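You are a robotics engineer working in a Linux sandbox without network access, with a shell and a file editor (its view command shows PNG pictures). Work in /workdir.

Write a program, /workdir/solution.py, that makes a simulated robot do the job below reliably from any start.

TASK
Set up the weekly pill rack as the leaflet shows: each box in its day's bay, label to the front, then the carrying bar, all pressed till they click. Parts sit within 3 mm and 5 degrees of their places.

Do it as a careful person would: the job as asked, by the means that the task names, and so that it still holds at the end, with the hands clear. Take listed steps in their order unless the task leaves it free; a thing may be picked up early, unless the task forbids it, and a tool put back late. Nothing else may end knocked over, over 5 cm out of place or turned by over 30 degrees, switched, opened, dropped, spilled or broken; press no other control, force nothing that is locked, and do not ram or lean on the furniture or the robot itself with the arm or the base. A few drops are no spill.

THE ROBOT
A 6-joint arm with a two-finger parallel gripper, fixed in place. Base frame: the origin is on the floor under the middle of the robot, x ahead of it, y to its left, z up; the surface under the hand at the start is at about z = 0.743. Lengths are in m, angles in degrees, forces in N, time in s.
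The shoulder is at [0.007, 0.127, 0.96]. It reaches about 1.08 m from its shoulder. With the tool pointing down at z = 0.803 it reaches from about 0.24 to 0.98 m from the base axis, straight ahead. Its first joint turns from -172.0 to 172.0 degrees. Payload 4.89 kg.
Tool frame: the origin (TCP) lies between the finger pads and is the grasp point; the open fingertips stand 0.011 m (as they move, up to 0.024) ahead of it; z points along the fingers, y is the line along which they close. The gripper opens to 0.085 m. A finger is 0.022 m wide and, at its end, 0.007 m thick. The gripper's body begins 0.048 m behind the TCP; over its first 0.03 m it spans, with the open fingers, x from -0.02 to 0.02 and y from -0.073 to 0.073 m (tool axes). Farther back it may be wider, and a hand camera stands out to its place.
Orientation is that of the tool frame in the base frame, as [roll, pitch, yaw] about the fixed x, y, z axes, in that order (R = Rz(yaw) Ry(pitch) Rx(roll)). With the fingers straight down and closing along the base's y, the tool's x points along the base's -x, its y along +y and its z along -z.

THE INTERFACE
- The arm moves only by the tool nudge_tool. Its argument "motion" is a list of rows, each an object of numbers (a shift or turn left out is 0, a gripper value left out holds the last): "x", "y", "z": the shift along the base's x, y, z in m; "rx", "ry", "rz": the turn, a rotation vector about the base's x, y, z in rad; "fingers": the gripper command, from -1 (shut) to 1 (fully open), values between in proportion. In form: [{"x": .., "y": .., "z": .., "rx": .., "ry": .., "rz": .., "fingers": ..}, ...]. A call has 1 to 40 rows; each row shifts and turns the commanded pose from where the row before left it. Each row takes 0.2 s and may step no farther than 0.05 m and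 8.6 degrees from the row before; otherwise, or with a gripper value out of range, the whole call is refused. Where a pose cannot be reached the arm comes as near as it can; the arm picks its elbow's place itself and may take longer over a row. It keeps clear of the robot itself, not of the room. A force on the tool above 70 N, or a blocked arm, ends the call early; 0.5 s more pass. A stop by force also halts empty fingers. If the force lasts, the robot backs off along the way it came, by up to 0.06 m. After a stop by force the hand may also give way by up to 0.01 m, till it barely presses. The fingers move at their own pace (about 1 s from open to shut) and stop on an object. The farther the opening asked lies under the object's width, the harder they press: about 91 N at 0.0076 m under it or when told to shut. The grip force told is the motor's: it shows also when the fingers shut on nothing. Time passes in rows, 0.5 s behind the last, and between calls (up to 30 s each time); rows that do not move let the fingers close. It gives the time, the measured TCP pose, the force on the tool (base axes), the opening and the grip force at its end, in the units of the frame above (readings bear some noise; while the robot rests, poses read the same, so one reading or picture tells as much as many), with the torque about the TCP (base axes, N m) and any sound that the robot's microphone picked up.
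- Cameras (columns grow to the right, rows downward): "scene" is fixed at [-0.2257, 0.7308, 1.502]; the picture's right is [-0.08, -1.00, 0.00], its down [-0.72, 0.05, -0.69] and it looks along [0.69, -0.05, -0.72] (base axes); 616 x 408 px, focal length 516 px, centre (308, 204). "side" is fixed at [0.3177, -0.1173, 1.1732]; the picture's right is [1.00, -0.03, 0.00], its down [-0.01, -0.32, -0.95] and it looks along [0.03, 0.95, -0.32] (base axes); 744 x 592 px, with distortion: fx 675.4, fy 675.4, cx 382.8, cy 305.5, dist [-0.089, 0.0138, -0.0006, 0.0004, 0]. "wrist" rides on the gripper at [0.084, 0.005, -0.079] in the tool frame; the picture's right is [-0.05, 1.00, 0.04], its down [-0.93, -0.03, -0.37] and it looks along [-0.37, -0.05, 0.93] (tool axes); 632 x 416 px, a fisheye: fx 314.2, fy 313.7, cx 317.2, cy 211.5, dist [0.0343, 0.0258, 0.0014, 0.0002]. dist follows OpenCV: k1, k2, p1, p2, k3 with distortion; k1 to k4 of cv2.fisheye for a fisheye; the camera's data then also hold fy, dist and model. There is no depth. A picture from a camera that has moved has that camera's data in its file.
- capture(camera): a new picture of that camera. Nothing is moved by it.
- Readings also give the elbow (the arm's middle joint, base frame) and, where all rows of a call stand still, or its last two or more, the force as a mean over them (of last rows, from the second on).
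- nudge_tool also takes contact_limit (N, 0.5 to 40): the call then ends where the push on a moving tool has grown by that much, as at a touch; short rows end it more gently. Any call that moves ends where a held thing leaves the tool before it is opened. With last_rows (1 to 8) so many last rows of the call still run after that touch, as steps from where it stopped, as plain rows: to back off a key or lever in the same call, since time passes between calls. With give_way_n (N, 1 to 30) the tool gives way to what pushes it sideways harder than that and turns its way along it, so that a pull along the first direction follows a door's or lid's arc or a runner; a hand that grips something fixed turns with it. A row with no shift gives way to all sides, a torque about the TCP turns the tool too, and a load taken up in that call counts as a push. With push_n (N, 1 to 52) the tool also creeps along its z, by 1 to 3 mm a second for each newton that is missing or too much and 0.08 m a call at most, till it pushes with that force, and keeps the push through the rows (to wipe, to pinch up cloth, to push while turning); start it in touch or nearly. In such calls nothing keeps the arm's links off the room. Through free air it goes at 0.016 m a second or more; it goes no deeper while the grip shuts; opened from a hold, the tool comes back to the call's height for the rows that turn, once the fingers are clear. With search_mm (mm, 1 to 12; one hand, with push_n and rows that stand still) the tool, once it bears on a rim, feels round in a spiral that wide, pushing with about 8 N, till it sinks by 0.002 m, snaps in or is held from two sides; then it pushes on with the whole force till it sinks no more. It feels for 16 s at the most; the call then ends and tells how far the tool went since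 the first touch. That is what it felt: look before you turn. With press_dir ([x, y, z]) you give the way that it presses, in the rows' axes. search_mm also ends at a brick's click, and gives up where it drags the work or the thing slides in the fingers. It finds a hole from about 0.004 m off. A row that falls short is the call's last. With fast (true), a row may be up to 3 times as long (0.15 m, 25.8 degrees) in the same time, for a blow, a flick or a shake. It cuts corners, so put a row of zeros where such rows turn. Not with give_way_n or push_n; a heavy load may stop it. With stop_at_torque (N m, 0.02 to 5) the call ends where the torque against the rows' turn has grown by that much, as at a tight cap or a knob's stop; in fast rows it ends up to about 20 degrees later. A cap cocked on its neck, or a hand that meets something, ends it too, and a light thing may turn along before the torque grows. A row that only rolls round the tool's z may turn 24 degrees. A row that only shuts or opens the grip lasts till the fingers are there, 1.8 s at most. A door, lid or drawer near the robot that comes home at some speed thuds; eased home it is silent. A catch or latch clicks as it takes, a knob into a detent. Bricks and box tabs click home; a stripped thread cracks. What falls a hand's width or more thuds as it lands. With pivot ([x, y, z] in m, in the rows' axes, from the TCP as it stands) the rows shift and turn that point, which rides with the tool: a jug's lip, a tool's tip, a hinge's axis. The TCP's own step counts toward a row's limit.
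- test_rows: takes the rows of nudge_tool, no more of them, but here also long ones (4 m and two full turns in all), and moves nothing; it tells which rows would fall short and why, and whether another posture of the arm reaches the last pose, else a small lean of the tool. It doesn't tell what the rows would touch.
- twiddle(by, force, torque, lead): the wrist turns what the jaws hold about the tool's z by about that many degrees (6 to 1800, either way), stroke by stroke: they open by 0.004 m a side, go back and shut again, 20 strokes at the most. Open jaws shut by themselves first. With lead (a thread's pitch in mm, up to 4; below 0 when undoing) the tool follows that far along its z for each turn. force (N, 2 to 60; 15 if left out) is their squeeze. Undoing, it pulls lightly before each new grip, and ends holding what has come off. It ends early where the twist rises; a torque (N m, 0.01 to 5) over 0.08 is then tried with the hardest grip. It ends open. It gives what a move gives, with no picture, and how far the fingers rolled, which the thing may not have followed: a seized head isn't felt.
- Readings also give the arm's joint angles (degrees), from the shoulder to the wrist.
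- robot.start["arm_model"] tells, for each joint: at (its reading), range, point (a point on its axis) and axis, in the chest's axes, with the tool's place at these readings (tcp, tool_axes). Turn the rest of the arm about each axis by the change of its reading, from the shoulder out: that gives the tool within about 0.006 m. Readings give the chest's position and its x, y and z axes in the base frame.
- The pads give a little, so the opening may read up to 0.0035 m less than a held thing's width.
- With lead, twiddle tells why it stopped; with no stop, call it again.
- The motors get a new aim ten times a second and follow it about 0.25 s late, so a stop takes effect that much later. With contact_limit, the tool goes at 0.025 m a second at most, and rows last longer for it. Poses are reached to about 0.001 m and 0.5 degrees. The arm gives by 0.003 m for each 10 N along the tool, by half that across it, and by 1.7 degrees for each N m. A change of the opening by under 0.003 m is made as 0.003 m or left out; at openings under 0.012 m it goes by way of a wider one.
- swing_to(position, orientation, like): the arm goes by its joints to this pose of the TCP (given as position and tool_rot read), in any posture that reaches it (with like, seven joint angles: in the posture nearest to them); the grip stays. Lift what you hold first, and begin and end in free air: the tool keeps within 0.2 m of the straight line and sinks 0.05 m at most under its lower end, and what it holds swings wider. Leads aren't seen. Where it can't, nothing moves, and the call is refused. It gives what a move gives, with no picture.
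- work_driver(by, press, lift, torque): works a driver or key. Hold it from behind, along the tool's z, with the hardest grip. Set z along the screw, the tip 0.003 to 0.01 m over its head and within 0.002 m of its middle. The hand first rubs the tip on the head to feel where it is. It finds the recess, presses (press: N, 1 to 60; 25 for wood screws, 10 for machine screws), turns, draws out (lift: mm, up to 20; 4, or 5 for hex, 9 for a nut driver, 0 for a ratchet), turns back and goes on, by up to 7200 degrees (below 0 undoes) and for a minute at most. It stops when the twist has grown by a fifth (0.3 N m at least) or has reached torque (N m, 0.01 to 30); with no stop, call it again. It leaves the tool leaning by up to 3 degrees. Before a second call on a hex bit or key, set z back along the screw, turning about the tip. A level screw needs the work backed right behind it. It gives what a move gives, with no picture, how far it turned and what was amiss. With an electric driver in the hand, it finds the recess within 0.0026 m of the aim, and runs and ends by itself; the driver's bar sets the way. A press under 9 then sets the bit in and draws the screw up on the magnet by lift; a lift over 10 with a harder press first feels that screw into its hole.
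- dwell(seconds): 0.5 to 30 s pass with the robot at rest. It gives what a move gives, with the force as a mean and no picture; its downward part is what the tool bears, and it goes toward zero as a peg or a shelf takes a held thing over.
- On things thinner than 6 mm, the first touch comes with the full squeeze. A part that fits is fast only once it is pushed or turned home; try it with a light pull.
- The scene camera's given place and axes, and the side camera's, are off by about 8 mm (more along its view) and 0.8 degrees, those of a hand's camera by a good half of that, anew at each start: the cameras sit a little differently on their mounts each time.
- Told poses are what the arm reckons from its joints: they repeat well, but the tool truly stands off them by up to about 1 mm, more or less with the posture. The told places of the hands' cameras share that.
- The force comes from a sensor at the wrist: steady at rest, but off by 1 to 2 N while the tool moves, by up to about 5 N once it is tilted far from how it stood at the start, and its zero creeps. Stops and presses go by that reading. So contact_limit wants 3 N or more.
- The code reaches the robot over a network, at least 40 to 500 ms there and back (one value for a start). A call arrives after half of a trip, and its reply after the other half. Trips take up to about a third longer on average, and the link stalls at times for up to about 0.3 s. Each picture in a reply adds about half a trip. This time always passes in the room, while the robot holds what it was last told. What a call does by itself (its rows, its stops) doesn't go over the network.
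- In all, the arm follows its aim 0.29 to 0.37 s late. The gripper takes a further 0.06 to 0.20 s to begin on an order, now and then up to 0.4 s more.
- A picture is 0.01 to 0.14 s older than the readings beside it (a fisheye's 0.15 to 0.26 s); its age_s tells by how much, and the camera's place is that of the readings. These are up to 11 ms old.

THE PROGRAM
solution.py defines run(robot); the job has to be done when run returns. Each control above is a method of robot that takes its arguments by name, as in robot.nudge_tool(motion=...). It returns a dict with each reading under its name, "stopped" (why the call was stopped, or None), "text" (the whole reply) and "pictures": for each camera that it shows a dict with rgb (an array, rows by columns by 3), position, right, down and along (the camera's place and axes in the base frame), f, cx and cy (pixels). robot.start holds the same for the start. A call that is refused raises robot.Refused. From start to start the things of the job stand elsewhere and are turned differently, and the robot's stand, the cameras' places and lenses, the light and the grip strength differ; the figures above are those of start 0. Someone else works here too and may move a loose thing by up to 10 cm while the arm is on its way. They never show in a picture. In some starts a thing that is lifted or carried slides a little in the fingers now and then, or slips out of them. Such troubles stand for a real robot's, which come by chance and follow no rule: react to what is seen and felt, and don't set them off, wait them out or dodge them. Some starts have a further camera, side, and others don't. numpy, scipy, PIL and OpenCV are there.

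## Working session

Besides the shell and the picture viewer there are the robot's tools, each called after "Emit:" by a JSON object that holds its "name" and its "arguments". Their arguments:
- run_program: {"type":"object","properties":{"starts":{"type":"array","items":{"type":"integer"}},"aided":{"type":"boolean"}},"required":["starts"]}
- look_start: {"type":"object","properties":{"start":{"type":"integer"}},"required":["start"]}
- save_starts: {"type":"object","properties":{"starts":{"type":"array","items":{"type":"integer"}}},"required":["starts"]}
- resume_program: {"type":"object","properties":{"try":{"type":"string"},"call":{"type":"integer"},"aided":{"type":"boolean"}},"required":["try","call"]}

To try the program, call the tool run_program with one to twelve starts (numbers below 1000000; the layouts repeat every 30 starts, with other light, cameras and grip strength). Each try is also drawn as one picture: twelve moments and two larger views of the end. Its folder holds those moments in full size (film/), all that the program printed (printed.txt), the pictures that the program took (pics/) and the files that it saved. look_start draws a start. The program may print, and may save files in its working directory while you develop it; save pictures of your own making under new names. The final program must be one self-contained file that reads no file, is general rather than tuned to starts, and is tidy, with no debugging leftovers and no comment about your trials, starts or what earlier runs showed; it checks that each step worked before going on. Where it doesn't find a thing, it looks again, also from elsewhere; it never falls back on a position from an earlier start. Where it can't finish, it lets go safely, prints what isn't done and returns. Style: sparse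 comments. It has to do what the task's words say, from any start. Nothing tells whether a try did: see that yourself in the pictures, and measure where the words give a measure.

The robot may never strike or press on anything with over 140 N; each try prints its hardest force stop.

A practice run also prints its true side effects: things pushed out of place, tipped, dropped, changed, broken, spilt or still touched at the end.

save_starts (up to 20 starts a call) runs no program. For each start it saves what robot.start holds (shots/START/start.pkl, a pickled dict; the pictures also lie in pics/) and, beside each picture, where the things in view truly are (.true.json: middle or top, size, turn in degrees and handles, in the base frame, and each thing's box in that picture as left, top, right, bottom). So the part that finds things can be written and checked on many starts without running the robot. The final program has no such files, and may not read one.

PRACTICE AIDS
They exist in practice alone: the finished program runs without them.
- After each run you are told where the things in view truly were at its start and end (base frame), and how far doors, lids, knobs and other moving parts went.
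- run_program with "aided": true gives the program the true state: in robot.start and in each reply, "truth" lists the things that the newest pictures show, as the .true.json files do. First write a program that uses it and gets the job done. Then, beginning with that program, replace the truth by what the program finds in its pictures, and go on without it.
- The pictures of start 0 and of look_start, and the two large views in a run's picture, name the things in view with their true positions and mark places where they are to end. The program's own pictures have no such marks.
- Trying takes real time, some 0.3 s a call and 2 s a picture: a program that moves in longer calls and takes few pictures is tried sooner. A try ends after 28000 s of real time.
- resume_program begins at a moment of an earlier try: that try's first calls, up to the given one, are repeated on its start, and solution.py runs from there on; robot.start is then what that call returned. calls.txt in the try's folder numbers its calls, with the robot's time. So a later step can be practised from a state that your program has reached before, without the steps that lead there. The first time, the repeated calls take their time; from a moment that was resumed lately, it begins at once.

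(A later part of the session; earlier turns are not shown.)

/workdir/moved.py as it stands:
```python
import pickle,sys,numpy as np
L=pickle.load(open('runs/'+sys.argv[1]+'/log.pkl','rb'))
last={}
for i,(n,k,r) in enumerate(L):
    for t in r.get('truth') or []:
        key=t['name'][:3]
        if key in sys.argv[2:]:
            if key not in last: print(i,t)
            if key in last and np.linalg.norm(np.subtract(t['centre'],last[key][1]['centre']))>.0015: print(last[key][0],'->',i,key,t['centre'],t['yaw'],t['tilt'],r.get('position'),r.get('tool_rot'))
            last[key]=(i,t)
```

Emit:
{"name": "run_program", "arguments": {"starts": [20,25], "aided": true}}

```text
start 20: the program ran to its end; ended at 1497 s after 762 calls; force stops 0; side effects: none; picture: runs/016_start20/film.png
truly, at the start (base frame, m): monday pill box middle [0.27, 0.867, 0.769], turned -22.0 degrees; tuesday pill box middle [0.599, 0.585, 0.769], turned -47.0 degrees; wednesday pill box middle [0.264, 0.777, 0.769], turned -21.0 degrees; thursday pill box middle [0.58, 0.44, 0.769], turned -77.0 degrees; friday pill box middle [0.205, 0.807, 0.769], turned -52.0 degrees; saturday pill box middle [0.333, 0.841, 0.769], turned 128.0 degrees; sunday pill box middle [0.643, 0.54, 0.769], turned 1.0 degrees; carrying bar middle [0.479, 0.734, 0.775], turned 141.0 degrees; weighted week rack middle [0.389, 0.635, 0.78], turned -45.0 degrees; grey project board middle [0.425, 0.671, 0.749], turned -45.0 degrees
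truly, at the end (base frame, m): monday pill box middle [0.331, 0.73, 0.777], turned -46.0 degrees; tuesday pill box middle [0.356, 0.704, 0.777], turned -46.0 degrees; wednesday pill box middle [0.381, 0.679, 0.777], turned -46.0 degrees; thursday pill box middle [0.405, 0.654, 0.777], turned -46.0 degrees; friday pill box middle [0.43, 0.628, 0.777], turned -46.0 degrees; saturday pill box middle [0.455, 0.603, 0.777], turned -46.0 degrees; sunday pill box middle [0.48, 0.577, 0.777], turned -46.0 degrees; carrying bar middle [0.405, 0.654, 0.818], turned 142.0 degrees; weighted week rack middle [0.399, 0.647, 0.78], turned -46.0 degrees; grey project board middle [0.425, 0.671, 0.749], turned -45.0 degrees; pill rack leaflet middle [0.586, 0.836, 0.878], turned -45.0 degrees
carrying bar: it slipped out of the fingers
carrying bar: it slipped out of the fingers
carrying bar: it slipped out of the fingers
carrying bar: it slipped out of the fingers
carrying bar: it slipped out of the fingers
carrying bar: it is caught in the rack
carrying bar: it is caught in the rack
carrying bar: it is caught in the rack
carrying bar: it is caught in the rack
carrying bar: it is caught in the rack
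carrying bar: it is caught in the rack
carrying bar: it is caught in the rack
carrying bar: it is caught in the rack
carrying bar: it is caught in the rack
carrying bar: it is caught in the rack
carrying bar: it is caught in the rack
carrying bar: it is caught in the rack
carrying bar: it is caught in the rack
carrying bar: it is caught in the rack
carrying bar: it is caught in the rack
carrying bar: it is caught in the rack
carrying bar: it is caught in the rack
Stopped: carrying bar could not be fitted
Not done: carrying bar

start 25: the program ran to its end; ended at 1051 s after 456 calls; force stops 0; side effects: none; picture: runs/016_start25/film.png
truly, at the start (base frame, m): monday pill box middle [0.676, 0.541, 0.762], turned -37.0 degrees; tuesday pill box middle [0.737, 0.511, 0.762], turned 170.0 degrees; wednesday pill box middle [0.655, 0.419, 0.762], turned -175.0 degrees; thursday pill box middle [0.342, 0.821, 0.762], turned 32.0 degrees; friday pill box middle [0.249, 0.735, 0.762], turned -41.0 degrees; saturday pill box middle [0.327, 0.719, 0.762], turned 81.0 degrees; sunday pill box middle [0.392, 0.783, 0.762], turned 160.0 degrees; carrying bar middle [0.528, 0.682, 0.768], turned 136.0 degrees; weighted week rack middle [0.458, 0.578, 0.772], turned -38.0 degrees
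truly, at the end (base frame, m): monday pill box middle [0.391, 0.661, 0.769], turned -39.0 degrees; tuesday pill box middle [0.417, 0.639, 0.769], turned -39.0 degrees; wednesday pill box middle [0.444, 0.617, 0.769], turned -40.0 degrees; thursday pill box middle [0.471, 0.595, 0.769], turned -39.0 degrees; friday pill box middle [0.498, 0.573, 0.769], turned -39.0 degrees; saturday pill box middle [0.525, 0.551, 0.769], turned -40.0 degrees; sunday pill box middle [0.551, 0.529, 0.769], turned -39.0 degrees; carrying bar middle [0.471, 0.595, 0.809], turned -39.0 degrees; weighted week rack middle [0.465, 0.588, 0.772], turned -39.0 degrees; grey project board middle [0.493, 0.622, 0.742], turned -38.0 degrees; pill rack leaflet middle [0.64, 0.892, 0.871], turned -35.0 degrees
carrying bar: it slipped out of the fingers
carrying bar: it slipped out of the fingers
carrying bar: it slipped out of the fingers
carrying bar: it slipped out of the fingers
carrying bar: it slipped out of the fingers
carrying bar: it slipped out of the fingers
All seven boxes and the carrying bar have clicked home.
```

```bash
cd /workdir && for r in 20 25; do sed -n '/carrying/,$p' runs/016_start$r/notes.txt | grep "DROP\|DRAG\|exam\|heard\|SEARCH\|caught" | cut -c1-110 | head -28; echo; done; python moved.py 016_start20 car wei| cut -c1-120 | tail -12;  python moved.py 016_start25 wei| cut -c1-120 | tail
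```

```text
[251]  examined 0.95 585 [ -5.44 123.96   0.25] [-0. -0.  1.]
[261] DROP
[272]  examined 0.94 394 [ 2.92 69.92 10.12] [ 0.    1.   -0.08]
[294]  examined 0.99 605 [   1.14 -178.75   -7.17] [ 0.   -0.01  1.  ]
[306] DROP
[321]  examined 0.95 569 [-0.19  8.54 41.33] [ 0.01 -0.01  1.  ]
[331] DROP
[342]  examined 0.96 570 [ 2.24 70.39  0.29] [ 0.   -0.01  1.  ]
[354] DROP
[365]  examined 0.95 401 [ 1.75 71.88  9.39] [-0.    1.   -0.07]
[386]  examined 0.98 601 [  -0.11 -178.97   -6.94] [-0. -0.  1.]
[395] DROP
[410]  examined 0.95 571 [ 0.26 -1.92 39.86] [-0.   -0.01  1.  ]
[419]    heard snap
[421] SETBACK it is caught in the rack
[431]  examined 0.94 573 [-0.02 -0.18 42.88] [-0.   -0.01  1.  ]
[440] SETBACK it is caught in the rack
[450]  examined 0.94 569 [-0.19  0.31 42.69] [-0.   -0.01  1.  ]
[463] SETBACK it is caught in the rack
[473]  examined 0.94 572 [ 0.09  0.1  42.79] [-0.   -0.01  1.  ]
[483] SETBACK it is caught in the rack
[493]  examined 0.94 573 [-0.46  0.01 42.45] [-0.   -0.01  1.  ]
[502] SETBACK it is caught in the rack
[512]  examined 0.93 568 [ 0.08 -0.42 42.76] [-0.   -0.01  1.  ]
[522] SETBACK it is caught in the rack
[532]  examined 0.92 562 [-0.11 -0.35 43.14] [-0.   -0.01  1.  ]
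[543] SETBACK it is caught in the rack
[553]  examined 0.95 577 [-0.03 -0.17 42.86] [-0.   -0.01  1.  ]

[240]  examined 0.92 561 [ -8.75 114.32   0.77] [ 0. -0.  1.]
[252] DROP
[263]  examined 0.98 411 [-3.54 97.7   9.36] [-0.    1.   -0.07]
[288]  examined 0.9 550 [  -0.02 -181.01   -7.96] [0. 0. 1.]
[300] DROP
[311]  examined 0.94 569 [ 0.89  8.1  40.45] [-0.01 -0.    1.  ]
[320] DROP
[331]  examined 0.83 390 [-0.97 47.91  0.39] [ 0. -0.  1.]
[340] DROP
[351]  examined 0.86 521 [-2.04 83.03  8.84] [ 0.   -1.   -0.05]
[351]  DRAG [ 3.91 34.78  0.  ] [-0.  0. -1.] 10.0
[364]  examined 0.87 551 [  3.01 116.48   8.51] [ 0.   -1.   -0.04]
[386]  examined 0.88 541 [  -0.79 -179.46   -7.69] [0. 0. 1.]
[395] DROP
[410]  examined 0.93 570 [-4.13 77.17  0.4 ] [ 0. -0.  1.]
[418] DROP
[429]  examined 0.83 427 [ 0.51 53.2  -0.02] [ 0. -0.  1.]
[449]    heard snap

711 -> 712 car [0.406, 0.653, 0.82] 143.0 0 [0.4059, 0.6524, 0.8402] [179.4, -0.1, 142.6]
711 -> 712 wei [0.399, 0.646, 0.782] -46.0 0 [0.4059, 0.6524, 0.8402] [179.4, -0.1, 142.6]
712 -> 713 car [0.405, 0.652, 0.818] 143.0 0 [0.4056, 0.6517, 0.838] [179.4, -0.1, 142.6]
712 -> 713 wei [0.399, 0.646, 0.78] -46.0 0 [0.4056, 0.6517, 0.838] [179.4, -0.1, 142.6]
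734 -> 735 car [0.406, 0.652, 0.82] 143.0 0 [0.4056, 0.6521, 0.8403] [179.0, 0.0, 142.6]
734 -> 735 wei [0.399, 0.646, 0.782] -46.0 0 [0.4056, 0.6521, 0.8403] [179.0, 0.0, 142.6]
735 -> 736 car [0.406, 0.653, 0.818] 143.0 0 [0.4055, 0.6523, 0.8382] [179.0, 0.0, 142.6]
735 -> 736 wei [0.399, 0.646, 0.78] -46.0 0 [0.4055, 0.6523, 0.8382] [179.0, 0.0, 142.6]
754 -> 755 car [0.406, 0.653, 0.82] 142.0 0 [0.4061, 0.6527, 0.8405] [180.0, -0.3, 142.3]
754 -> 755 wei [0.4, 0.646, 0.782] -46.0 0 [0.4061, 0.6527, 0.8405] [180.0, -0.3, 142.3]
755 -> 756 car [0.405, 0.653, 0.818] 142.0 0 [0.4054, 0.6534, 0.8384] [180.0, -0.3, 142.3]
755 -> 756 wei [0.399, 0.647, 0.78] -46.0 0 [0.4054, 0.6534, 0.8384] [180.0, -0.3, 142.3]
0 {'name': 'weighted week rack', 'centre': [0.458, 0.578, 0.772], 'size': [0.299, 0.08, 0.052], 'yaw': -38.0, 'tilt': 0,
279 -> 280 wei [0.462, 0.583, 0.772] -38.0 0 [0.393, 0.496, 0.8064] [114.5, 0.1, -38.4]
377 -> 378 wei [0.465, 0.588, 0.772] -39.0 0 [0.3954, 0.5013, 0.8065] [-114.7, -0.1, 141.5]
```

```bash
cd /workdir && wc -l src/*.py && cat src/10_geometry.py src/60_arm.py src/65_grips.py
```

```text
  134 src/10_geometry.py
  261 src/20_view.py
   82 src/30_rack.py
   61 src/40_boxes.py
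  100 src/45_loose.py
  164 src/60_arm.py
   46 src/65_grips.py
  514 src/70_job.py
 1362 total
"""Sets up the weekly pill rack: the seven boxes from Monday to Sunday, then the carrying bar."""
from collections import namedtuple
from contextlib import suppress
from copy import copy
from itertools import product

import cv2
import numpy as np
from scipy.ndimage import gaussian_filter1d
from scipy.optimize import least_squares
from scipy.spatial.transform import Rotation

MM = 1e-3
DEG = np.pi / 180
X, Y, Z = np.eye(3)
TABLE_Z = 0.743
DAYS = ('Monday', 'Tuesday', 'Wednesday', 'Thursday', 'Friday', 'Saturday', 'Sunday')
NAMES = [f'{day} box' for day in DAYS] + ['carrying bar']
BAR = 7
ATTEMPTS = 16
CARRY = 0.065  # height of a carried part over the board

# Colours of the parts: hue, its tolerance and the least saturation.
HUES = np.array([3, 28, 50, 116, -142, -81, -16, -150]) * DEG
HUE_WIDTHS = np.array([11, 13, 15, 30, 18, 25, 16, 22]) * DEG
SATURATIONS = (0.5, 0.54, 0.54, 0.25, 0.45, 0.25, 0.2, 0.17)

# Nominal sizes; one measured scale applies to all of them.
# Rack frame: on the board midway between the posts, x towards Sunday, y away from the day strip.
PITCH = 35 * MM
FLOOR, RIM, SHOULDER, PIN_TOP = 7.5 * MM, 18.5 * MM, 41.8 * MM, 52.5 * MM
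POST_X = 135.6 * MM
# Box frame: at its middle, z out of the lid, the label at the -y end.
BOX = np.array([13.8, 24.1, 15.5]) * MM
LABEL = np.array([-12.75, 12.75, -22.65, -9.8]) * MM
# Bar frame: under its middle, x along it.
BEAM = np.array([[-147.3, -8.45, 0], [147.3, 8.45, 10.6]]) * MM
HANDLE = np.array([[-41.7, -5.9, 32.9], [41.7, 5.9, 42.4]]) * MM
BAR_TOP = 43.7 * MM
UPRIGHT = np.array([[32.5, -6, 10], [40.5, 6, 34]]) * MM


# ---------------------------------------------------------------- geometry

def pose(p=(0, 0, 0), yaw=0.0):
    T = turn(Z * yaw)
    T[:3, 3] = p
    return T


def turn(rotvec):
    T = np.eye(4)
    T[:3, :3] = Rotation.from_rotvec(rotvec).as_matrix()
    return T


def nudged(T, d):
    """T shifted by d[:3] and turned about its own origin by d[3:], both in the outer axes."""
    d = np.asarray(d, float)
    out = np.broadcast_to(T, d.shape[:-1] + (4, 4)).copy()
    out[..., :3, 3] += d[..., :3]
    if d.shape[-1] > 3:
        out[..., :3, :3] = Rotation.from_rotvec(d[..., 3:]).as_matrix() @ out[..., :3, :3]
    return out


def rotate(T, v):
    return v @ np.swapaxes(T[..., :3, :3], -1, -2)


def place(T, points):
    return rotate(T, np.asarray(points, float)) + (T[:3, 3] if T.ndim == 2 else T[:, None, :3, 3])


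inv = np.linalg.inv
norm = np.linalg.norm


def unit(v):
    return v / norm(v)


def wrap(angle):
    return (angle + np.pi) % (2 * np.pi) - np.pi


def bearing(v):
    return np.arctan2(v[1], v[0])


def gap(A, B):
    """Shift and turn from A to B, in the outer axes."""
    return np.r_[B[:3, 3] - A[:3, 3], Rotation.from_matrix(B[:3, :3] @ A[:3, :3].T).as_rotvec()]


def levelled(T):
    """T turned so that its steepest axis stands plumb."""
    axis = np.abs(T[2, :3]).argmax()
    lean = np.cross(T[:3, axis] * np.sign(T[2, axis]), Z)
    return nudged(T, np.r_[0, 0, 0, lean / np.sinc(np.arcsin(norm(lean)) / np.pi)])


def hand(p, heading, lean=0.0):
    """Tool pose with the fingers down and the camera behind them; a lean points them ahead."""
    return pose(p, heading) @ turn(Y * (np.pi - lean))


def block(T, lo, hi):
    """An upright block in the frame T, as its own pose and half sizes."""
    lo, hi = np.asarray(lo, float), np.asarray(hi, float)
    return T @ pose((lo + hi) / 2), np.abs(hi - lo) / 2


def hidden(eye, points, blocks):
    out = np.zeros(len(points), bool)
    for T, half in blocks:
        back = inv(T)
        start = place(back, eye)
        way = place(back, points) - start + 1e-12
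        a, b = (-half - start) / way, (half - start) / way
        near, far = np.minimum(a, b).max(1), np.maximum(a, b).min(1)
        out |= (near < far) & (near < 1) & (far > 0)
    return out


def clearance(points, blocks):
    gaps = [norm(np.maximum(np.abs(place(inv(T), points)) - half, 0), axis=1).min() for T, half in blocks]
    return min(gaps, default=1.0)


def grid(*axes):
    return np.stack(np.meshgrid(*axes, indexing='ij'), -1).reshape(-1, len(axes))


# ---------------------------------------------------------------- the arm

GIVE = 0.45 * MM  # per newton of push


class Setback(Exception):
    """A step did not work out."""


def fingertip(opening):
    """How far the fingertips stand ahead of the TCP."""
    return np.sqrt(0.057 ** 2 - (opening / 2 - 0.00625) ** 2) - 0.033


def posture(T):
    """For a tool pose: how much reach the arm has to spare, and the roll of its last joint."""
    wrist = place(T, -0.242 * Z) - [0.06, 0, 0.96]
    angle = bearing(wrist) - np.arcsin(0.134 / max(norm(wrist[:2]), 0.134))
    side = np.array([-np.sin(angle), np.cos(angle), 0])
    link = unit(np.cross(T[:3, 2], side))
    return 0.81 - norm(wrist - 0.1 * link - 0.134 * side), bearing(-link @ T[:3, :3])


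def reachable(T):
    spare, roll = posture(T)
    return spare > 0 and abs(roll) < 135 * DEG


def tipped(T, angle, direction):
    """T tipped about its origin, so that the fingers point towards that direction."""
    return nudged(T, np.r_[0, 0, 0, angle * unit(np.cross(direction, Z))])


def way_up(T):
    """The steepest way out along the finger pads."""
    return unit(Z - T[2, 1] * T[:3, 1])


def steps(d, step):
    return int(np.clip(np.ceil(max(norm(d[:3]) / step, norm(d[3:]) / 0.14)), 1, 36))


def row(d):
    return dict(zip(('x', 'y', 'z', 'rx', 'ry', 'rz'), map(float, d)))


class Arm:
    def __init__(self, robot):
        self.robot = robot
        self.mount, self.balance = np.zeros(6), 1.0
        self.area = None
        self.holding = False
        self.clicks = 0
        self.read(robot.start)
        self.camera = inv(self.tool) @ View(robot.start['pictures']['wrist']).told

    def read(self, reply):
        self.tool = pose(reply['position'])
        self.tool[:3, :3] = Rotation.from_euler('xyz', reply['tool_rot'], degrees=True).as_matrix()
        self.opening, self.squeeze, self.force = reply['gripper_width'], reply['grasp_force'], np.array(reply['force'])
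        self.clicks += any(word in str(reply.get('heard')) for word in ('snap', 'click'))

    def nudge(self, rows, **options):
        """Runs the rows and tells whether they ran to their end."""
        reply = self.robot.nudge_tool(motion=rows, **options)
        self.read(reply)
        if self.holding and self.squeeze < 3:
            self.holding = False
            raise Setback('it slipped out of the fingers')
        return not reply['stopped']

    def shift(self, d, step=0.015, **options):
        count = steps(d, step)
        return self.nudge([row(d / count)] * count + [{}] * 2, **options)

    def sweep(self, T, step):
        """Moves straight to T, but draws in where that would overstretch the arm."""
        d = gap(self.tool, T)
        way = [self.tool]
        for point in nudged(self.tool, np.linspace(0, 1, steps(d, step) + 1)[1:, None] * d):
            way.append(nudged(point, unit(point[:3, 3] * [1, 1, 0]) * min(posture(point)[0] + 0.003, 0)))
        return self.nudge([row(gap(a, b)) for a, b in zip(way, way[1:])] + [{}] * 3)

    def move(self, T, step=0.035):
        """Moves through free air; wide turns pass with the camera on the robot's side."""
        middle = (self.tool[:3, 3] + T[:3, 3]) / 2
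        wide = abs(posture(T)[1] - posture(self.tool)[1]) > 120 * DEG
        for goal in [hand(middle, bearing(middle))] * int(wide) + [T]:
            if not self.sweep(goal, step):
                raise Setback('the arm was stopped on its way')
        if norm(gap(self.tool, T)[:3]) > 0.01 or norm(gap(self.tool, T)[3:]) > 3 * DEG:
            raise Setback('the arm cannot reach that far')

    def settle(self, T):
        for gain in (1, 0.7, 0.7, 0.7):
            d = gap(self.tool, T)
            if norm(d[:2]) < 0.45 * MM and abs(d[2]) < MM and abs(d[5]) < 0.25 * DEG:
                break
            self.shift(gain * d)

    def feel(self, T, step=0.004):
        """Moves slowly and tells whether something was touched on the way."""
        return not self.shift(gap(self.tool, T), step, contact_limit=4)

    def push(self, force):
        """Pushes down with that force, easing any sideways load."""
        if force <= 52:
            self.nudge([row(self.force * [1, 1, 0] * 0.15 * MM)] + [{}] * 6, push_n=force)
        else:
            self.nudge([row((52 - force) * GIVE * Z)] + [{}] * 6)

    def unload(self):
        """Takes the spring out of the arm after a push."""
        for _ in range(3):
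            if self.force[2] > 6:
                self.shift(Z * (self.force[2] - 2) * GIVE, 0.005)

    def rise(self, height):
        for _ in range(3):
            if self.tool[2, 3] < height - 3 * MM:
                self.sweep(nudged(self.tool, Z * (height - self.tool[2, 3])), 0.015)

    def open(self, width):
        self.holding = False
        self.nudge([{'fingers': float(np.clip(width / 0.0425 - 1, -1, 1))}, {}])

    def grasp(self, width):
        self.open(width - 4.5 * MM)
        if self.squeeze < 8 or abs(self.opening - width) > 4 * MM:
            self.open(max(self.opening, width) + 0.008)
            raise Setback('the fingers did not get hold of it')
        self.holding = True

    def look(self):
        picture = self.robot.capture(camera='wrist')['pictures']['wrist']
        return View(picture, self.mount, self.tool, self.opening, self.balance)

    def look_at(self, target, heading, distance, lean=0.0):
        for more in np.arange(0, 41, 4) * DEG:
            T = tipped(hand(np.zeros(3), heading, lean), more, target)
            T = nudged(T, target - place(T @ self.camera, np.array([0, -0.17, 0.985]) * distance))
            T[2, 3] = max(T[2, 3], target[2] + 0.085)
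            if posture(T)[0] > 0.005 and not self.trespass(place(T, self.hull(0.085, 0))):
                break
        while posture(T)[0] < 0.005 or self.trespass(place(T, self.hull(0.085, 0))):
            T[:2, 3] *= 0.99
        self.move(T)
        return self.look()

    def trespass(self, points):
        """How far the points reach beyond the work area, to where the leaflet leans."""
        return 0 if self.area is None else max((place(inv(self.area), points) @ [0, 1, -0.3]).max() - 0.18, 0)

    def hull(self, width, slack):
        """Points on the opened fingers, the gripper, the camera and the wrist, in the tool frame."""
        y, across = (width + slack) / 2, np.linspace(-.011, .011, 5)
        side = np.r_[grid(across, [y - slack / 3, y + .007], np.linspace(-.015, fingertip(width), 8)),
                     grid(0.7 * across, [y + .0135], np.linspace(-.015, fingertip(width) - .004, 7)),
                     grid(np.linspace(-.02, .02, 5), [y, y + .011, y + .022], [-.028]),
                     grid(np.linspace(-.02, .02, 5), np.linspace(0, y / 2 + .052, 8), [-.048]),
                     grid([-.065, -.04], [0, .04], [-.078, -.12]), grid([-.05, .05], [.05], [-.2, -.31])]
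        return np.r_[side, side * [1, -1, 1], self.camera[:3, 3] + grid([-.03, 0, .03], [-.03, 0, .03], [-.03, .01])]


# ---------------------------------------------------------------- grips

# aside: how the tool is turned to set the part down for a new grip; None if it goes straight to its seat.
Grip = namedtuple('Grip', 'tool width slack aside')


def model(part):
    return (BAR_EDGES, bar_blocks) if part == BAR else (BOX_EDGES, box_blocks)


def foot(blocks):
    """The lowest corner of the blocks."""
    return min((place(T, -np.sign(T[2, :3]) * half) for T, half in blocks), key=lambda p: p[2])


def pinches(part, T, scale):
    """Tool poses that take the part by two faces, each with its width and its cost."""
    if part == BAR:
        T, kinds = T @ pose(HANDLE.mean(0) * scale), [(1, 12.8, (20, 12, 6, 3)), (2, 10.8, (1,))]
    else:
        kinds = [(axis, width, (-0.5, 2, -4, -8, -12)) for axis, width in enumerate((28.5, 49.3, 31.2))]
    for (axis, width, depths), sign, lean in product(kinds, (1, -1), range(-50, 41, 5)):
        y, width = sign * T[:3, axis], width * MM * scale
        for depth in depths if abs(y[2]) < 0.72 else ():
            G, x = pose(T[:3, 3]), unit(np.cross(Z, y))
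            G[:3, :3] = np.c_[x, y, np.cross(x, y)]
            G = G @ turn(-lean * DEG * Y) @ pose((depth * MM - fingertip(width)) * Z)
            if part == BAR or np.abs(G[:3, 2] @ T[:3, :3]).dot(BOX) + depth * MM > 7 * MM:
                yield G, width, 0.005 * abs(lean) + 0.03 * abs(depth - depths[0])


def restings(part, held, rack):
    """Turns of the tool in which the held part can be set down, with the cost of how it comes to lie."""
    ahead = bearing(rack[:3, 1])
    headings, leans = ((ahead - np.pi / 2, ahead + np.pi / 2), range(-65, 1, 5)) if part == BAR else ((ahead,), range(-50, 21, 5))
    for heading, lean in product(headings, leans):
        T = tipped(hand(np.zeros(3), heading), lean * DEG, rack[:3, 1])
        if part == BAR:
            T = T @ turn(Y * np.arctan(held[2, 0] / held[0, 0]))
        up = (T @ held)[2, :3]
        face = np.abs(up).argmax()
        tilt = np.arccos(min(abs(up[face]), 1))
        if tilt < 27 * DEG:
            yield T, (2, 2.2, 2 - 2 * np.sign(up[2]))[face] + 2 * tilt + 0.003 * abs(lean)
```

```bash
cd /workdir && cat src/70_job.py | head -420
```

```text
# ---------------------------------------------------------------- keeping track of the things

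class Scene:
    """What is known of the rack and the parts, and the looks that renew it."""

    def __init__(self, arm):
        self.arm = arm
        self.rack, self.scale = None, 1.0
        self.strip, self.portrait = [], None
        self.hues = HUES.copy()
        self.parts = {}
        self.seated = set()

    @property
    def ahead(self):
        return bearing(self.rack[:3, 1])

    @property
    def level(self):
        return self.rack[2, 3]

    def seat(self, part):
        return self.rack @ pose(self.scale * (SHOULDER * Z if part == BAR else (part - 3) * PITCH * X + (FLOOR + BOX[2]) * Z))

    def in_seat(self, part, T):
        d = gap(self.seat(part), T @ pose(yaw=np.pi * (part == BAR and T[:3, 0] @ self.rack[:3, 0] < 0)))
        return norm(d[:2]) < 3 * MM and abs(d[2]) < 4 * MM and norm(d[3:]) < 5 * DEG

    def loaded_rack(self, T, scale):
        return rack_blocks(T, scale) + [b for part in self.seated for b in model(part)[1](T @ inv(self.rack) @ self.seat(part), scale)]

    def blocks(self, without=None):
        loose = [b for part, T in self.parts.items() if part != without for b in model(part)[1](T, self.scale)]
        return self.loaded_rack(self.rack, self.scale) + loose

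    def mask(self, view, part, strictness=1.0):
        return colour_mask(view, self.hues[part], HUE_WIDTHS[part], strictness * SATURATIONS[part])

    def find_rack(self):
        arm = self.arm
        for direction in (None, 0, 30, 60, 90, 60, 30, 0, -30, -60, -90):
            if direction is None:
                T = rack_in([View(picture) for picture in arm.robot.start['pictures'].values()])
            else:
                view = arm.look_at(place(pose(yaw=direction * DEG), [0.7, 0, TABLE_Z]), direction * DEG, 0.47)
                T = rack_in([view, View(arm.robot.capture(camera='scene')['pictures']['scene'])])
            if T is not None:
                T = rack_in([arm.look_at(np.r_[T[:2, 3], TABLE_Z], bearing(T[:3, 3]), 0.42)])
            if T is not None and self.measure_rack(T):
                return
            arm.rise(TABLE_Z + 0.33)
        raise Setback('the rack is nowhere to be seen')

    def measure_rack(self, T):
        """Views the rack from all sides, for its pose and size and the camera's true mount."""
        views, seen = [], []
        for x, heading, distance, lean in ((0, 90, .26, 0), (0, 90, .2, 30), (-.03, 0, .2, 25), (0, 0, .2, -15),
                                           (0, 180, .2, -15), (.03, 180, .2, 25), (0, 90, .2, 0)):
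            T = pose(T[:3, 3], bearing(T[:3, 0]))
            views.append(self.arm.look_at(place(T, [x, 0, RIM]), bearing(T[:3, 0]) + heading * DEG, distance, lean * DEG))
            fit = spot_rack(views[-1], T, leeway(20, 20, 0, 1.5))
            if not seen and fit.support < 0.6:
                return False
            seen.append(fit.pose)
            T = seen[0]
        fit, scale, mount = calibrate(views, seen)
        note('rack', fit.support, scale * 100, mount * 1000)
        if fit.support < 0.85:
            return False
        self.rack, self.scale, self.arm.mount, self.arm.area = fit.pose, scale, mount, fit.pose
        board = place(self.rack, grid(np.linspace(-0.1, 0.1, 40), [0.045, 0.055], [0]))
        grey = np.median(views[0].sample(views[0].rgb, board), 0)
        self.arm.balance = grey.mean() / grey
        self.portrait = top_picture(views[-1], self.rack @ pose(RIM * Z), 0.16, 0.056)
        self.strip = [lettering(views[-1], self.rack @ pose(scale * np.array([(day - 3) * PITCH, -0.0408, FLOOR])), scale, 17, 8)
                      for day in range(7)]
        return True

    def fit_rack(self, view, T, load, reaches=(7, 4, 3, 2)):
        """Fit of the rack near T; load is what the hand holds, as blocks in the tool frame."""
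        blocks = [(view.tool @ B, half) for B, half in load]
        return refine([view], rack_edges(self.seated), self.loaded_rack, T, self.scale, leeway(3, 0, 0, 1.5), blocks, reaches)

    def view_rack(self, T, load, heading):
        """Looks at the rack near T; as the bays are alike, a middling fit is also tried farther along."""
        for _ in range(2):
            view = self.arm.look_at(place(T, RIM * Z), bearing(T[:3, 1]) + heading, 0.2)
            fit = self.fit_rack(view, T, load)
            if fit.support < 0.85:
                shifted = (self.fit_rack(view, fit.pose @ pose(x * MM * X), load, (4, 2)) for x in range(-111, 112, 3))
                fit = max(fit, *shifted, key=lambda other: other.support + 0.05 * (other is fit))
            note('  rack view', fit.support, fit.count, show(self.rack, fit.pose))
            if fit.support < 0.6 or norm(gap(T, fit.pose)[:3]) < 0.015:
                break
            T = fit.pose
        return view, fit

    def check_rack(self, load=(), heading=0.0):
        """Renews the rack's pose; if it has been moved, looks for it from higher up."""
        T = self.rack
        for spot in ([0, 0, 0], [0.1, -0.08, 0], [-0.1, 0.05, 0], None):
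            view, fit = self.view_rack(T, load, heading)
            if fit.support > 0.6:
                self.rack = fit.pose
                if not load:
                    self.portrait = top_picture(view, self.rack @ pose(RIM * Z), 0.16, 0.056)
                return view
            if spot is not None:
                view = self.arm.look_at(place(self.rack, spot), self.ahead + heading, 0.42)
                T = find_again(view, self.portrait, self.rack @ pose(RIM * Z), 0.32) @ pose(-RIM * Z)
        raise Setback('the rack is no longer to be seen')

    def day_scores(self, view, T):
        """How well a box's print matches each day on the strip, less a penalty for a wrong colour."""
        label = lettering(view, T @ pose(LABEL_MIDDLE * self.scale), 0.78 * self.scale, 14, 6)
        text = np.array([cv2.matchTemplate(day, label, cv2.TM_CCOEFF_NORMED).max() for day in self.strip])
        return text - np.clip(np.abs(wrap(hue(lid_colour(view, T, self.scale)) - HUES[:7])) - 12 * DEG, 0, 0.3)

    def sight(self, p, distance, radius):
        """Looks at a place and notes the upright boxes around it."""
        view = self.arm.look_at(p, self.ahead, distance)
        found = {}
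        for fit in upright_boxes(view, pose([*p[:2], self.level]), radius, radius, self.scale, self.loaded_rack(self.rack, self.scale)):
            scores = self.day_scores(view, fit.pose)
            day = int(scores.argmax())
            note('  day', day, np.sort(scores)[::-1][:2], fit.support)
            if scores[day] > 0.4 and day not in self.seated and day not in found:
                found[day] = fit.pose
                self.hues[day] = hue(lid_colour(view, fit.pose, self.scale))
        self.parts.update(found)
        return view, found

    def survey(self):
        for x in (-0.22, 0.22):
            self.sight(place(self.rack, [x, 0.04, 0.02]), 0.26, 0.2)
        with suppress(Setback):
            self.locate(BAR)

    def leads(self, part, view, p):
        """Poses in a view that have the part's colour and size, the likeliest first."""
        region = pose([*p[:2], self.level + 0.02])
        if part == BAR:
            return streaks(view, self.mask(view, part), region)
        others = [T[:2, 3] for other, T in {**self.parts, **{i: self.seat(i) for i in self.seated}}.items() if other != part]
        found = [(merit - 0.3 * any(norm(q[:2] - o) < 0.015 for o in others), q)
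                 for merit, q in blobs(view, self.mask(view, part), region, 0.25)]
        return [pose(q) for merit, q in sorted(found, key=lambda pair: -pair[0]) if merit > 0.2 and self.arm.trespass(q) < 0.03]

    def examine(self, part, near):
        """Views a part from several sides, for its pose however it lies."""
        if part == BAR:
            across = bearing(near[:3, 1] * np.sign(near[:3, 1] @ self.rack[:3, 1]))
            views = [self.arm.look_at(near[:3, 3], across, 0.22, lean * DEG) for lean in (0, 30)]
        else:
            views = [self.arm.look_at(near[:3, 3], self.ahead + a * DEG, 0.2, lean * DEG) for a, lean in ((-70, 20), (0, 15), (70, 20))]
        fits = []
        for strictness in (1.0, 0.4):
            masks = [self.mask(v, part, strictness) for v in views]
            fits.append((spot_bar if part == BAR else spot_box)(views, masks, near, self.scale, self.blocks(part)))
            if fits[-1].support > 0.8:
                break
        fit = max(fits, key=lambda fit: fit.support)
        note(' examined', fit.support, fit.count, place(inv(self.rack), fit.pose[:3, 3]) * 1000, fit.pose[2, :3])
        return views, fit

    def locate(self, part, thorough=True):
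        """Finds the part anew, first where it last was, and returns the views that show it."""
        places = list(place(self.rack, np.r_[grid([0, -0.22, 0.22], [0.08], [0.02]), grid([0.3, 0, -0.3], [-0.1], [0.02]),
                                            grid([-0.38, 0, 0.38], [0.03], [0.02])]))
        last = self.parts.pop(part, None)
        if last is not None:
            places.insert(0, np.r_[last[:2, 3], self.level + 0.02])
        for i, p in enumerate(places):
            close = i == 0 and last is not None and not thorough
            view, found = (self.arm.look_at(p, self.ahead, 0.26), {}) if part == BAR else self.sight(p, *((0.19, 0.1) if close else (0.26, 0.2)))
            if close and part in found:
                return [view]
            for near in ([found[part]] if part in found else self.leads(part, view, p)[:2]):
                views, fit = self.examine(part, near)
                if fit.support > 0.58:
                    self.parts[part] = fit.pose
                    return views
            if part in found:
                return [view]
        raise Setback('it is nowhere to be seen')


# ---------------------------------------------------------------- the job

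class Job:
    def __init__(self, robot):
        self.arm = Arm(robot)
        self.scene = Scene(self.arm)
        self.part = self.held = None
        self.unladen = 0.0
        self.unsure = set()
        self.balked = []

    def spare_place(self, part):
        scene = self.scene
        line = grid(np.linspace(-1, 1, 15) * (0.15 if part == BAR else 0.04), [-0.03, 0, 0.03, 0.06], [0.02])
        spots = [scene.rack @ pose([x, -0.18, 0]) for x in (0, 0.06, -0.06, 0.12, -0.12)]
        return max(spots, key=lambda T: min(clearance(place(T, line), scene.blocks(part)), 0.03))[:3, 3]

    def choose_grip(self, part, to_seat):
        """The easiest grip that has room, or None."""
        scene = self.scene
        T = scene.parts[part]
        floor = min(scene.level, foot(model(part)[1](T, scene.scale))[2])
        blocks = scene.blocks(part) + [block(pose(floor * Z), [-2, -2, -1], [2, 2, 0])]
        limit = self.arm.trespass(T[:3, 3] + 0.04 * scene.rack[:3, 1]) + 0.01
        best, least = None, np.inf
        for G, width, cost in sorted(pinches(part, T, scene.scale), key=lambda pinch: pinch[2]):
            held = inv(G) @ T
            direct = to_seat and T[2, 2] > np.cos(6 * DEG) and abs(held[1, 1]) > 0.99 and held[2, 2] < -np.cos(11 * DEG)
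            alike = sum(norm(gap(G, F)[:3]) < 0.02 and abs(G[:3, 1] @ F[:3, 1]) > 0.9 for F in self.balked)
            cost += 0.02 * abs(posture(G)[1]) + (not direct) + 0.8 * alike
            if cost > least or alike > 1 or not reachable(G) or not reachable(nudged(G, 0.07 * Z)):
                continue
            aside, extra = (None, 0) if direct else min(restings(part, held, scene.rack), key=lambda r: r[1], default=(None, np.inf))
            for slack in (13 * MM, 7 * MM):
                hull = place(G, self.arm.hull(width, slack))
                room, beyond = clearance(hull, blocks), self.arm.trespass(hull)
                total = cost + extra + 30 * (13 * MM - slack) + 100 * max(4 * MM - room, 0) + 50 * beyond
                if total < least and room > MM and beyond < limit:
                    best, least = Grip(G, width, slack, aside), total
        note(' grip', least, *([] if best is None else [best.width * 1000, best.slack * 1000, best.tool[2, :3], best.aside is not None and best.aside[2, :3]]))
        return best

    def pick_up(self, part, grip, views):
        arm, scene = self.arm, self.scene
        edges, body = model(part)
        T = scene.parts[part]
        arm.open(grip.width + grip.slack)
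        arm.move(nudged(grip.tool, 0.068 * way_up(grip.tool)))
        view = arm.look()
        tilt = 0 if np.abs(T[2, :3]).max() > np.cos(0.1 * DEG) else 2
        fit = refine(views + [view], edges, body, T, scene.scale, leeway(3, 3, tilt, 3), scene.blocks(part))
        there = support([view], edges, fit.pose, scene.scale, scene.blocks(part) + body(fit.pose, scene.scale))
        note(' above', fit.support, there.support, there.count, show(T, fit.pose))
        if there.support < 0.5:
            raise Setback('it is no longer where it was seen')
        scene.parts[part] = fit.pose
        truth_note(self, part, fit.pose)
        G = fit.pose @ inv(T) @ grip.tool
        self.unsure.add(part)
        self.unladen = arm.force[2]
        self.balked.append(G)
        if arm.feel(G):
            raise Setback('the hand met something on its way down')
        arm.settle(G)
        arm.grasp(grip.width)
        self.balked.clear()
        self.part, self.held = part, inv(G) @ fit.pose
        self.held[[0, 2], 3] = (inv(arm.tool) @ fit.pose)[[0, 2], 3]
        note(' grasped', arm.opening / scene.scale * 1000, arm.squeeze, self.held[:3, 3] * 1000)

    def load(self, tool=np.eye(4)):
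        """The held part as blocks, with the tool at that pose."""
        return model(self.part)[1](tool @ self.held, self.scene.scale)

    def proves_fast(self):
        """Pulls lightly at the held part; if the rack comes along, lets go of it."""
        arm, start = self.arm, self.arm.tool
        arm.shift(0.005 * Z, 0.002)
        if self.unladen - arm.force[2] < 2.5:
            return False
        arm.shift(gap(arm.tool, start), 0.002)
        arm.open(arm.opening + 0.012)
        return True

    def lift(self):
        arm, scene = self.arm, self.scene
        if clearance((arm.tool @ self.held)[None, :3, 3], rack_blocks(scene.rack, scene.scale)) < 0.03 and self.proves_fast():
            raise Setback('it is caught in the rack')
        arm.rise(arm.tool[2, 3] + scene.level + CARRY - foot(self.load(arm.tool))[2])

    def fit_held(self, view, shifts, freedom):
        """The best fit of the held part in the tool frame, tried from each of these shifts."""
        scale = self.scene.scale * (1.0 if self.part == BAR else 0.985)  # seen aslant, round edges make a box look smaller
        spread = np.array([freedom * MM, 0.5 * MM, 4 * MM, 0.3 * DEG, freedom * DEG, 0.3 * DEG])
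        fits = [refine([view.within(view.tool)], *model(self.part), T, scale, spread, reaches=(5, 3, 2, 2))
                for T in nudged(self.held, shifts)]
        fit = max(fits, key=lambda fit: fit.support - 15 * norm(gap(self.held, fit.pose)[:3]))
        note(' in hand', fit.support, fit.count, gap(self.held, fit.pose)[:3] / MM, gap(self.held, fit.pose)[3:] / DEG)
        return fit

    def follow_slide(self, view):
        """Takes account of any sliding in the fingers: downward, unless the picture says otherwise."""
        fit = self.fit_held(view, np.outer(range(0, 11, 2), -view.tool[2, :3]) * MM, 0.01)
        slid = fit.pose[2, 3] > self.held[2, 3] + 2 * MM
        if fit.support < 0.6:
            fit = self.fit_held(view, grid([0, -4 * MM, 4 * MM], [0], [0, 3 * MM, 6 * MM], [0], [0, -10 * DEG, 10 * DEG], [0]), 3)
            slid = True
        if fit.support < 0.55:
            raise Setback('it does not sit in the fingers as it should')
        if slid:
            note(' SLID')
            self.held = nudged(self.held, gap(self.held, fit.pose) * [1, 0, 1, 0, 1, 0])
        truth_note(self, self.part, view.tool @ self.held)
        return view.tool @ fit.pose

    def check_held(self):
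        """Makes sure that the right part is in the fingers, and the right way round."""
        view = self.arm.look()
        T = self.follow_slide(view)
        if self.part != BAR:
            scores = self.scene.day_scores(view, T)
            note('  held day', scores)
            if scores.argmax() != self.part or scores.max() < 0.4:
                raise Setback('its label does not read right')

    def set_aside(self, turned):
        """Sets the held part down on a free place in front of the rack."""
        arm, scene = self.arm, self.scene
        self.lift()
        T = nudged(turned, self.spare_place(self.part) - (turned @ self.held)[:3, 3] * [1, 1, 0])
        T[2, 3] += scene.level - foot(self.load(T))[2]
        arm.move(nudged(arm.tool, gap(arm.tool, T)[:3] * [1, 1, 0]), 0.02)
        arm.move(nudged(T, CARRY * Z), 0.02)
        arm.feel(nudged(T, -0.02 * Z))
        note(' set aside', (arm.tool[2, 3] - T[2, 3]) * 1000)
        self.release()

    def release(self):
        """Lets go of the part; if it stood on an edge, the fingers follow it upright before they leave."""
        arm = self.arm
        T = self.scene.parts[self.part] = arm.tool @ self.held
        lever = place(arm.tool, fingertip(arm.opening) * Z) - foot(self.load(arm.tool))
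        arm.open(arm.opening + 0.021)
        arm.shift(rotate(levelled(T) @ inv(T), lever) - lever, 0.005)
        arm.move(nudged(arm.tool, 0.05 * way_up(arm.tool)), 0.01)
        self.stand_clear()

    def stand_clear(self):
        self.arm.unload()
        self.arm.rise(self.scene.level + 0.13)
        self.arm.open(0.085)

    def tool_at_seat(self, lift):
        seat = self.scene.seat(self.part)
        if self.part == BAR and seat[:3, 0] @ (self.arm.tool @ self.held)[:3, 0] < 0:
            seat = seat @ pose(yaw=np.pi)
        return nudged(seat @ inv(self.held), lift * Z)

    def carry(self):
        """Brings the held part over its seat and makes sure that the rack is still there."""
        arm, scene, expected = self.arm, self.scene, self.scene.rack
        height = CARRY - (SHOULDER if self.part == BAR else FLOOR)
        self.lift()
        arm.move(self.tool_at_seat(height), 0.02)
        self.unladen = arm.force[2]
        view = arm.look()
        self.follow_slide(view)
        rack = scene.fit_rack(view, expected, self.load())
        note('  rack fit', rack.support, rack.count, show(expected, rack.pose))
        if rack.support < 0.6 or norm(gap(expected, rack.pose) * [1, 1, 0, 0, 0, 0.1]) > 2.5 * MM:
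            scene.check_rack(self.load(), bearing(-arm.tool[:3, 0]) - scene.ahead)
            if norm(gap(expected, scene.rack)[:3]) > 0.01:
                raise Setback('the rack has been moved')
            arm.move(self.tool_at_seat(height), 0.02)

    def insert(self):
        arm = self.arm
        if self.part != BAR:
            if arm.feel(self.tool_at_seat(0.017)):
                raise Setback('something is in the way of the bay')
            self.follow_slide(arm.look())
        arm.settle(self.tool_at_seat(0.017))
        for feel_round in (False, False, False, True):
            if feel_round:
                arm.nudge([{}] * 6, push_n=12, search_mm=4)
                arm.unload()
            else:
                arm.feel(self.tool_at_seat(-0.005), 0.002)
            note(' SEARCHED' if feel_round else ' lowered', show(self.tool_at_seat(0), arm.tool), arm.force)
            if arm.tool[2, 3] < self.tool_at_seat(0.006)[2, 3]:
                self.scene.parts[self.part] = arm.tool @ self.held
                return arm.open(arm.opening + 0.012)
        raise Setback('it did not go into its place')

    def press(self, part, clicks):
        """Presses on the part with shut fingers, harder and harder till it clicks."""
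        arm, scene = self.arm, self.scene
        top = place(scene.seat(part), scene.scale * (BAR_TOP if part == BAR else BOX[2]) * Z)
        home = hand(top + fingertip(0) * Z, scene.ahead)
        arm.rise(home[2, 3] + (0.012 if part == BAR else 0.025))
        arm.open(0.004)
        arm.move(hand(np.r_[top[:2], arm.tool[2, 3]], scene.ahead))
        if not arm.feel(nudged(home, -0.005 * Z)) or arm.tool[2, 3] > home[2, 3] + 0.0055:
            raise Setback('it does not lie in its place')
        note(' touch', (arm.tool[2, 3] - home[2, 3]) * 1000)
        for force in (15, 25, 35, 45, 52, 58):
            arm.push(force)
            note(' press', force, arm.force, (arm.tool[2, 3] - home[2, 3]) * 1000, arm.clicks - clicks)
            if arm.clicks > clicks:
                break
        self.stand_clear()
        if arm.clicks == clicks:
            raise Setback('it did not click')

    def confirm(self, part):
        scene = self.scene
        others = scene.blocks(part)
        scene.seated.add(part)
        try:
            fit = refine([scene.check_rack()], *model(part), scene.seat(part), scene.scale, leeway(2, 1, 0.5, 2), others)
            note(' seated', fit.support, fit.count, show(scene.seat(part), fit.pose))
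            if fit.support < 0.55 or not scene.in_seat(part, fit.pose):
                raise Setback('it is not seen in its place')
        except Setback:
            scene.seated.remove(part)
            raise
        del scene.parts[part]
        self.unsure.discard(part)

    def drag(self, part):
        """Draws a part that cannot be gripped into the open, with shut fingers on top of it."""
        arm, scene = self.arm, self.scene
        edges, body = model(part)
```

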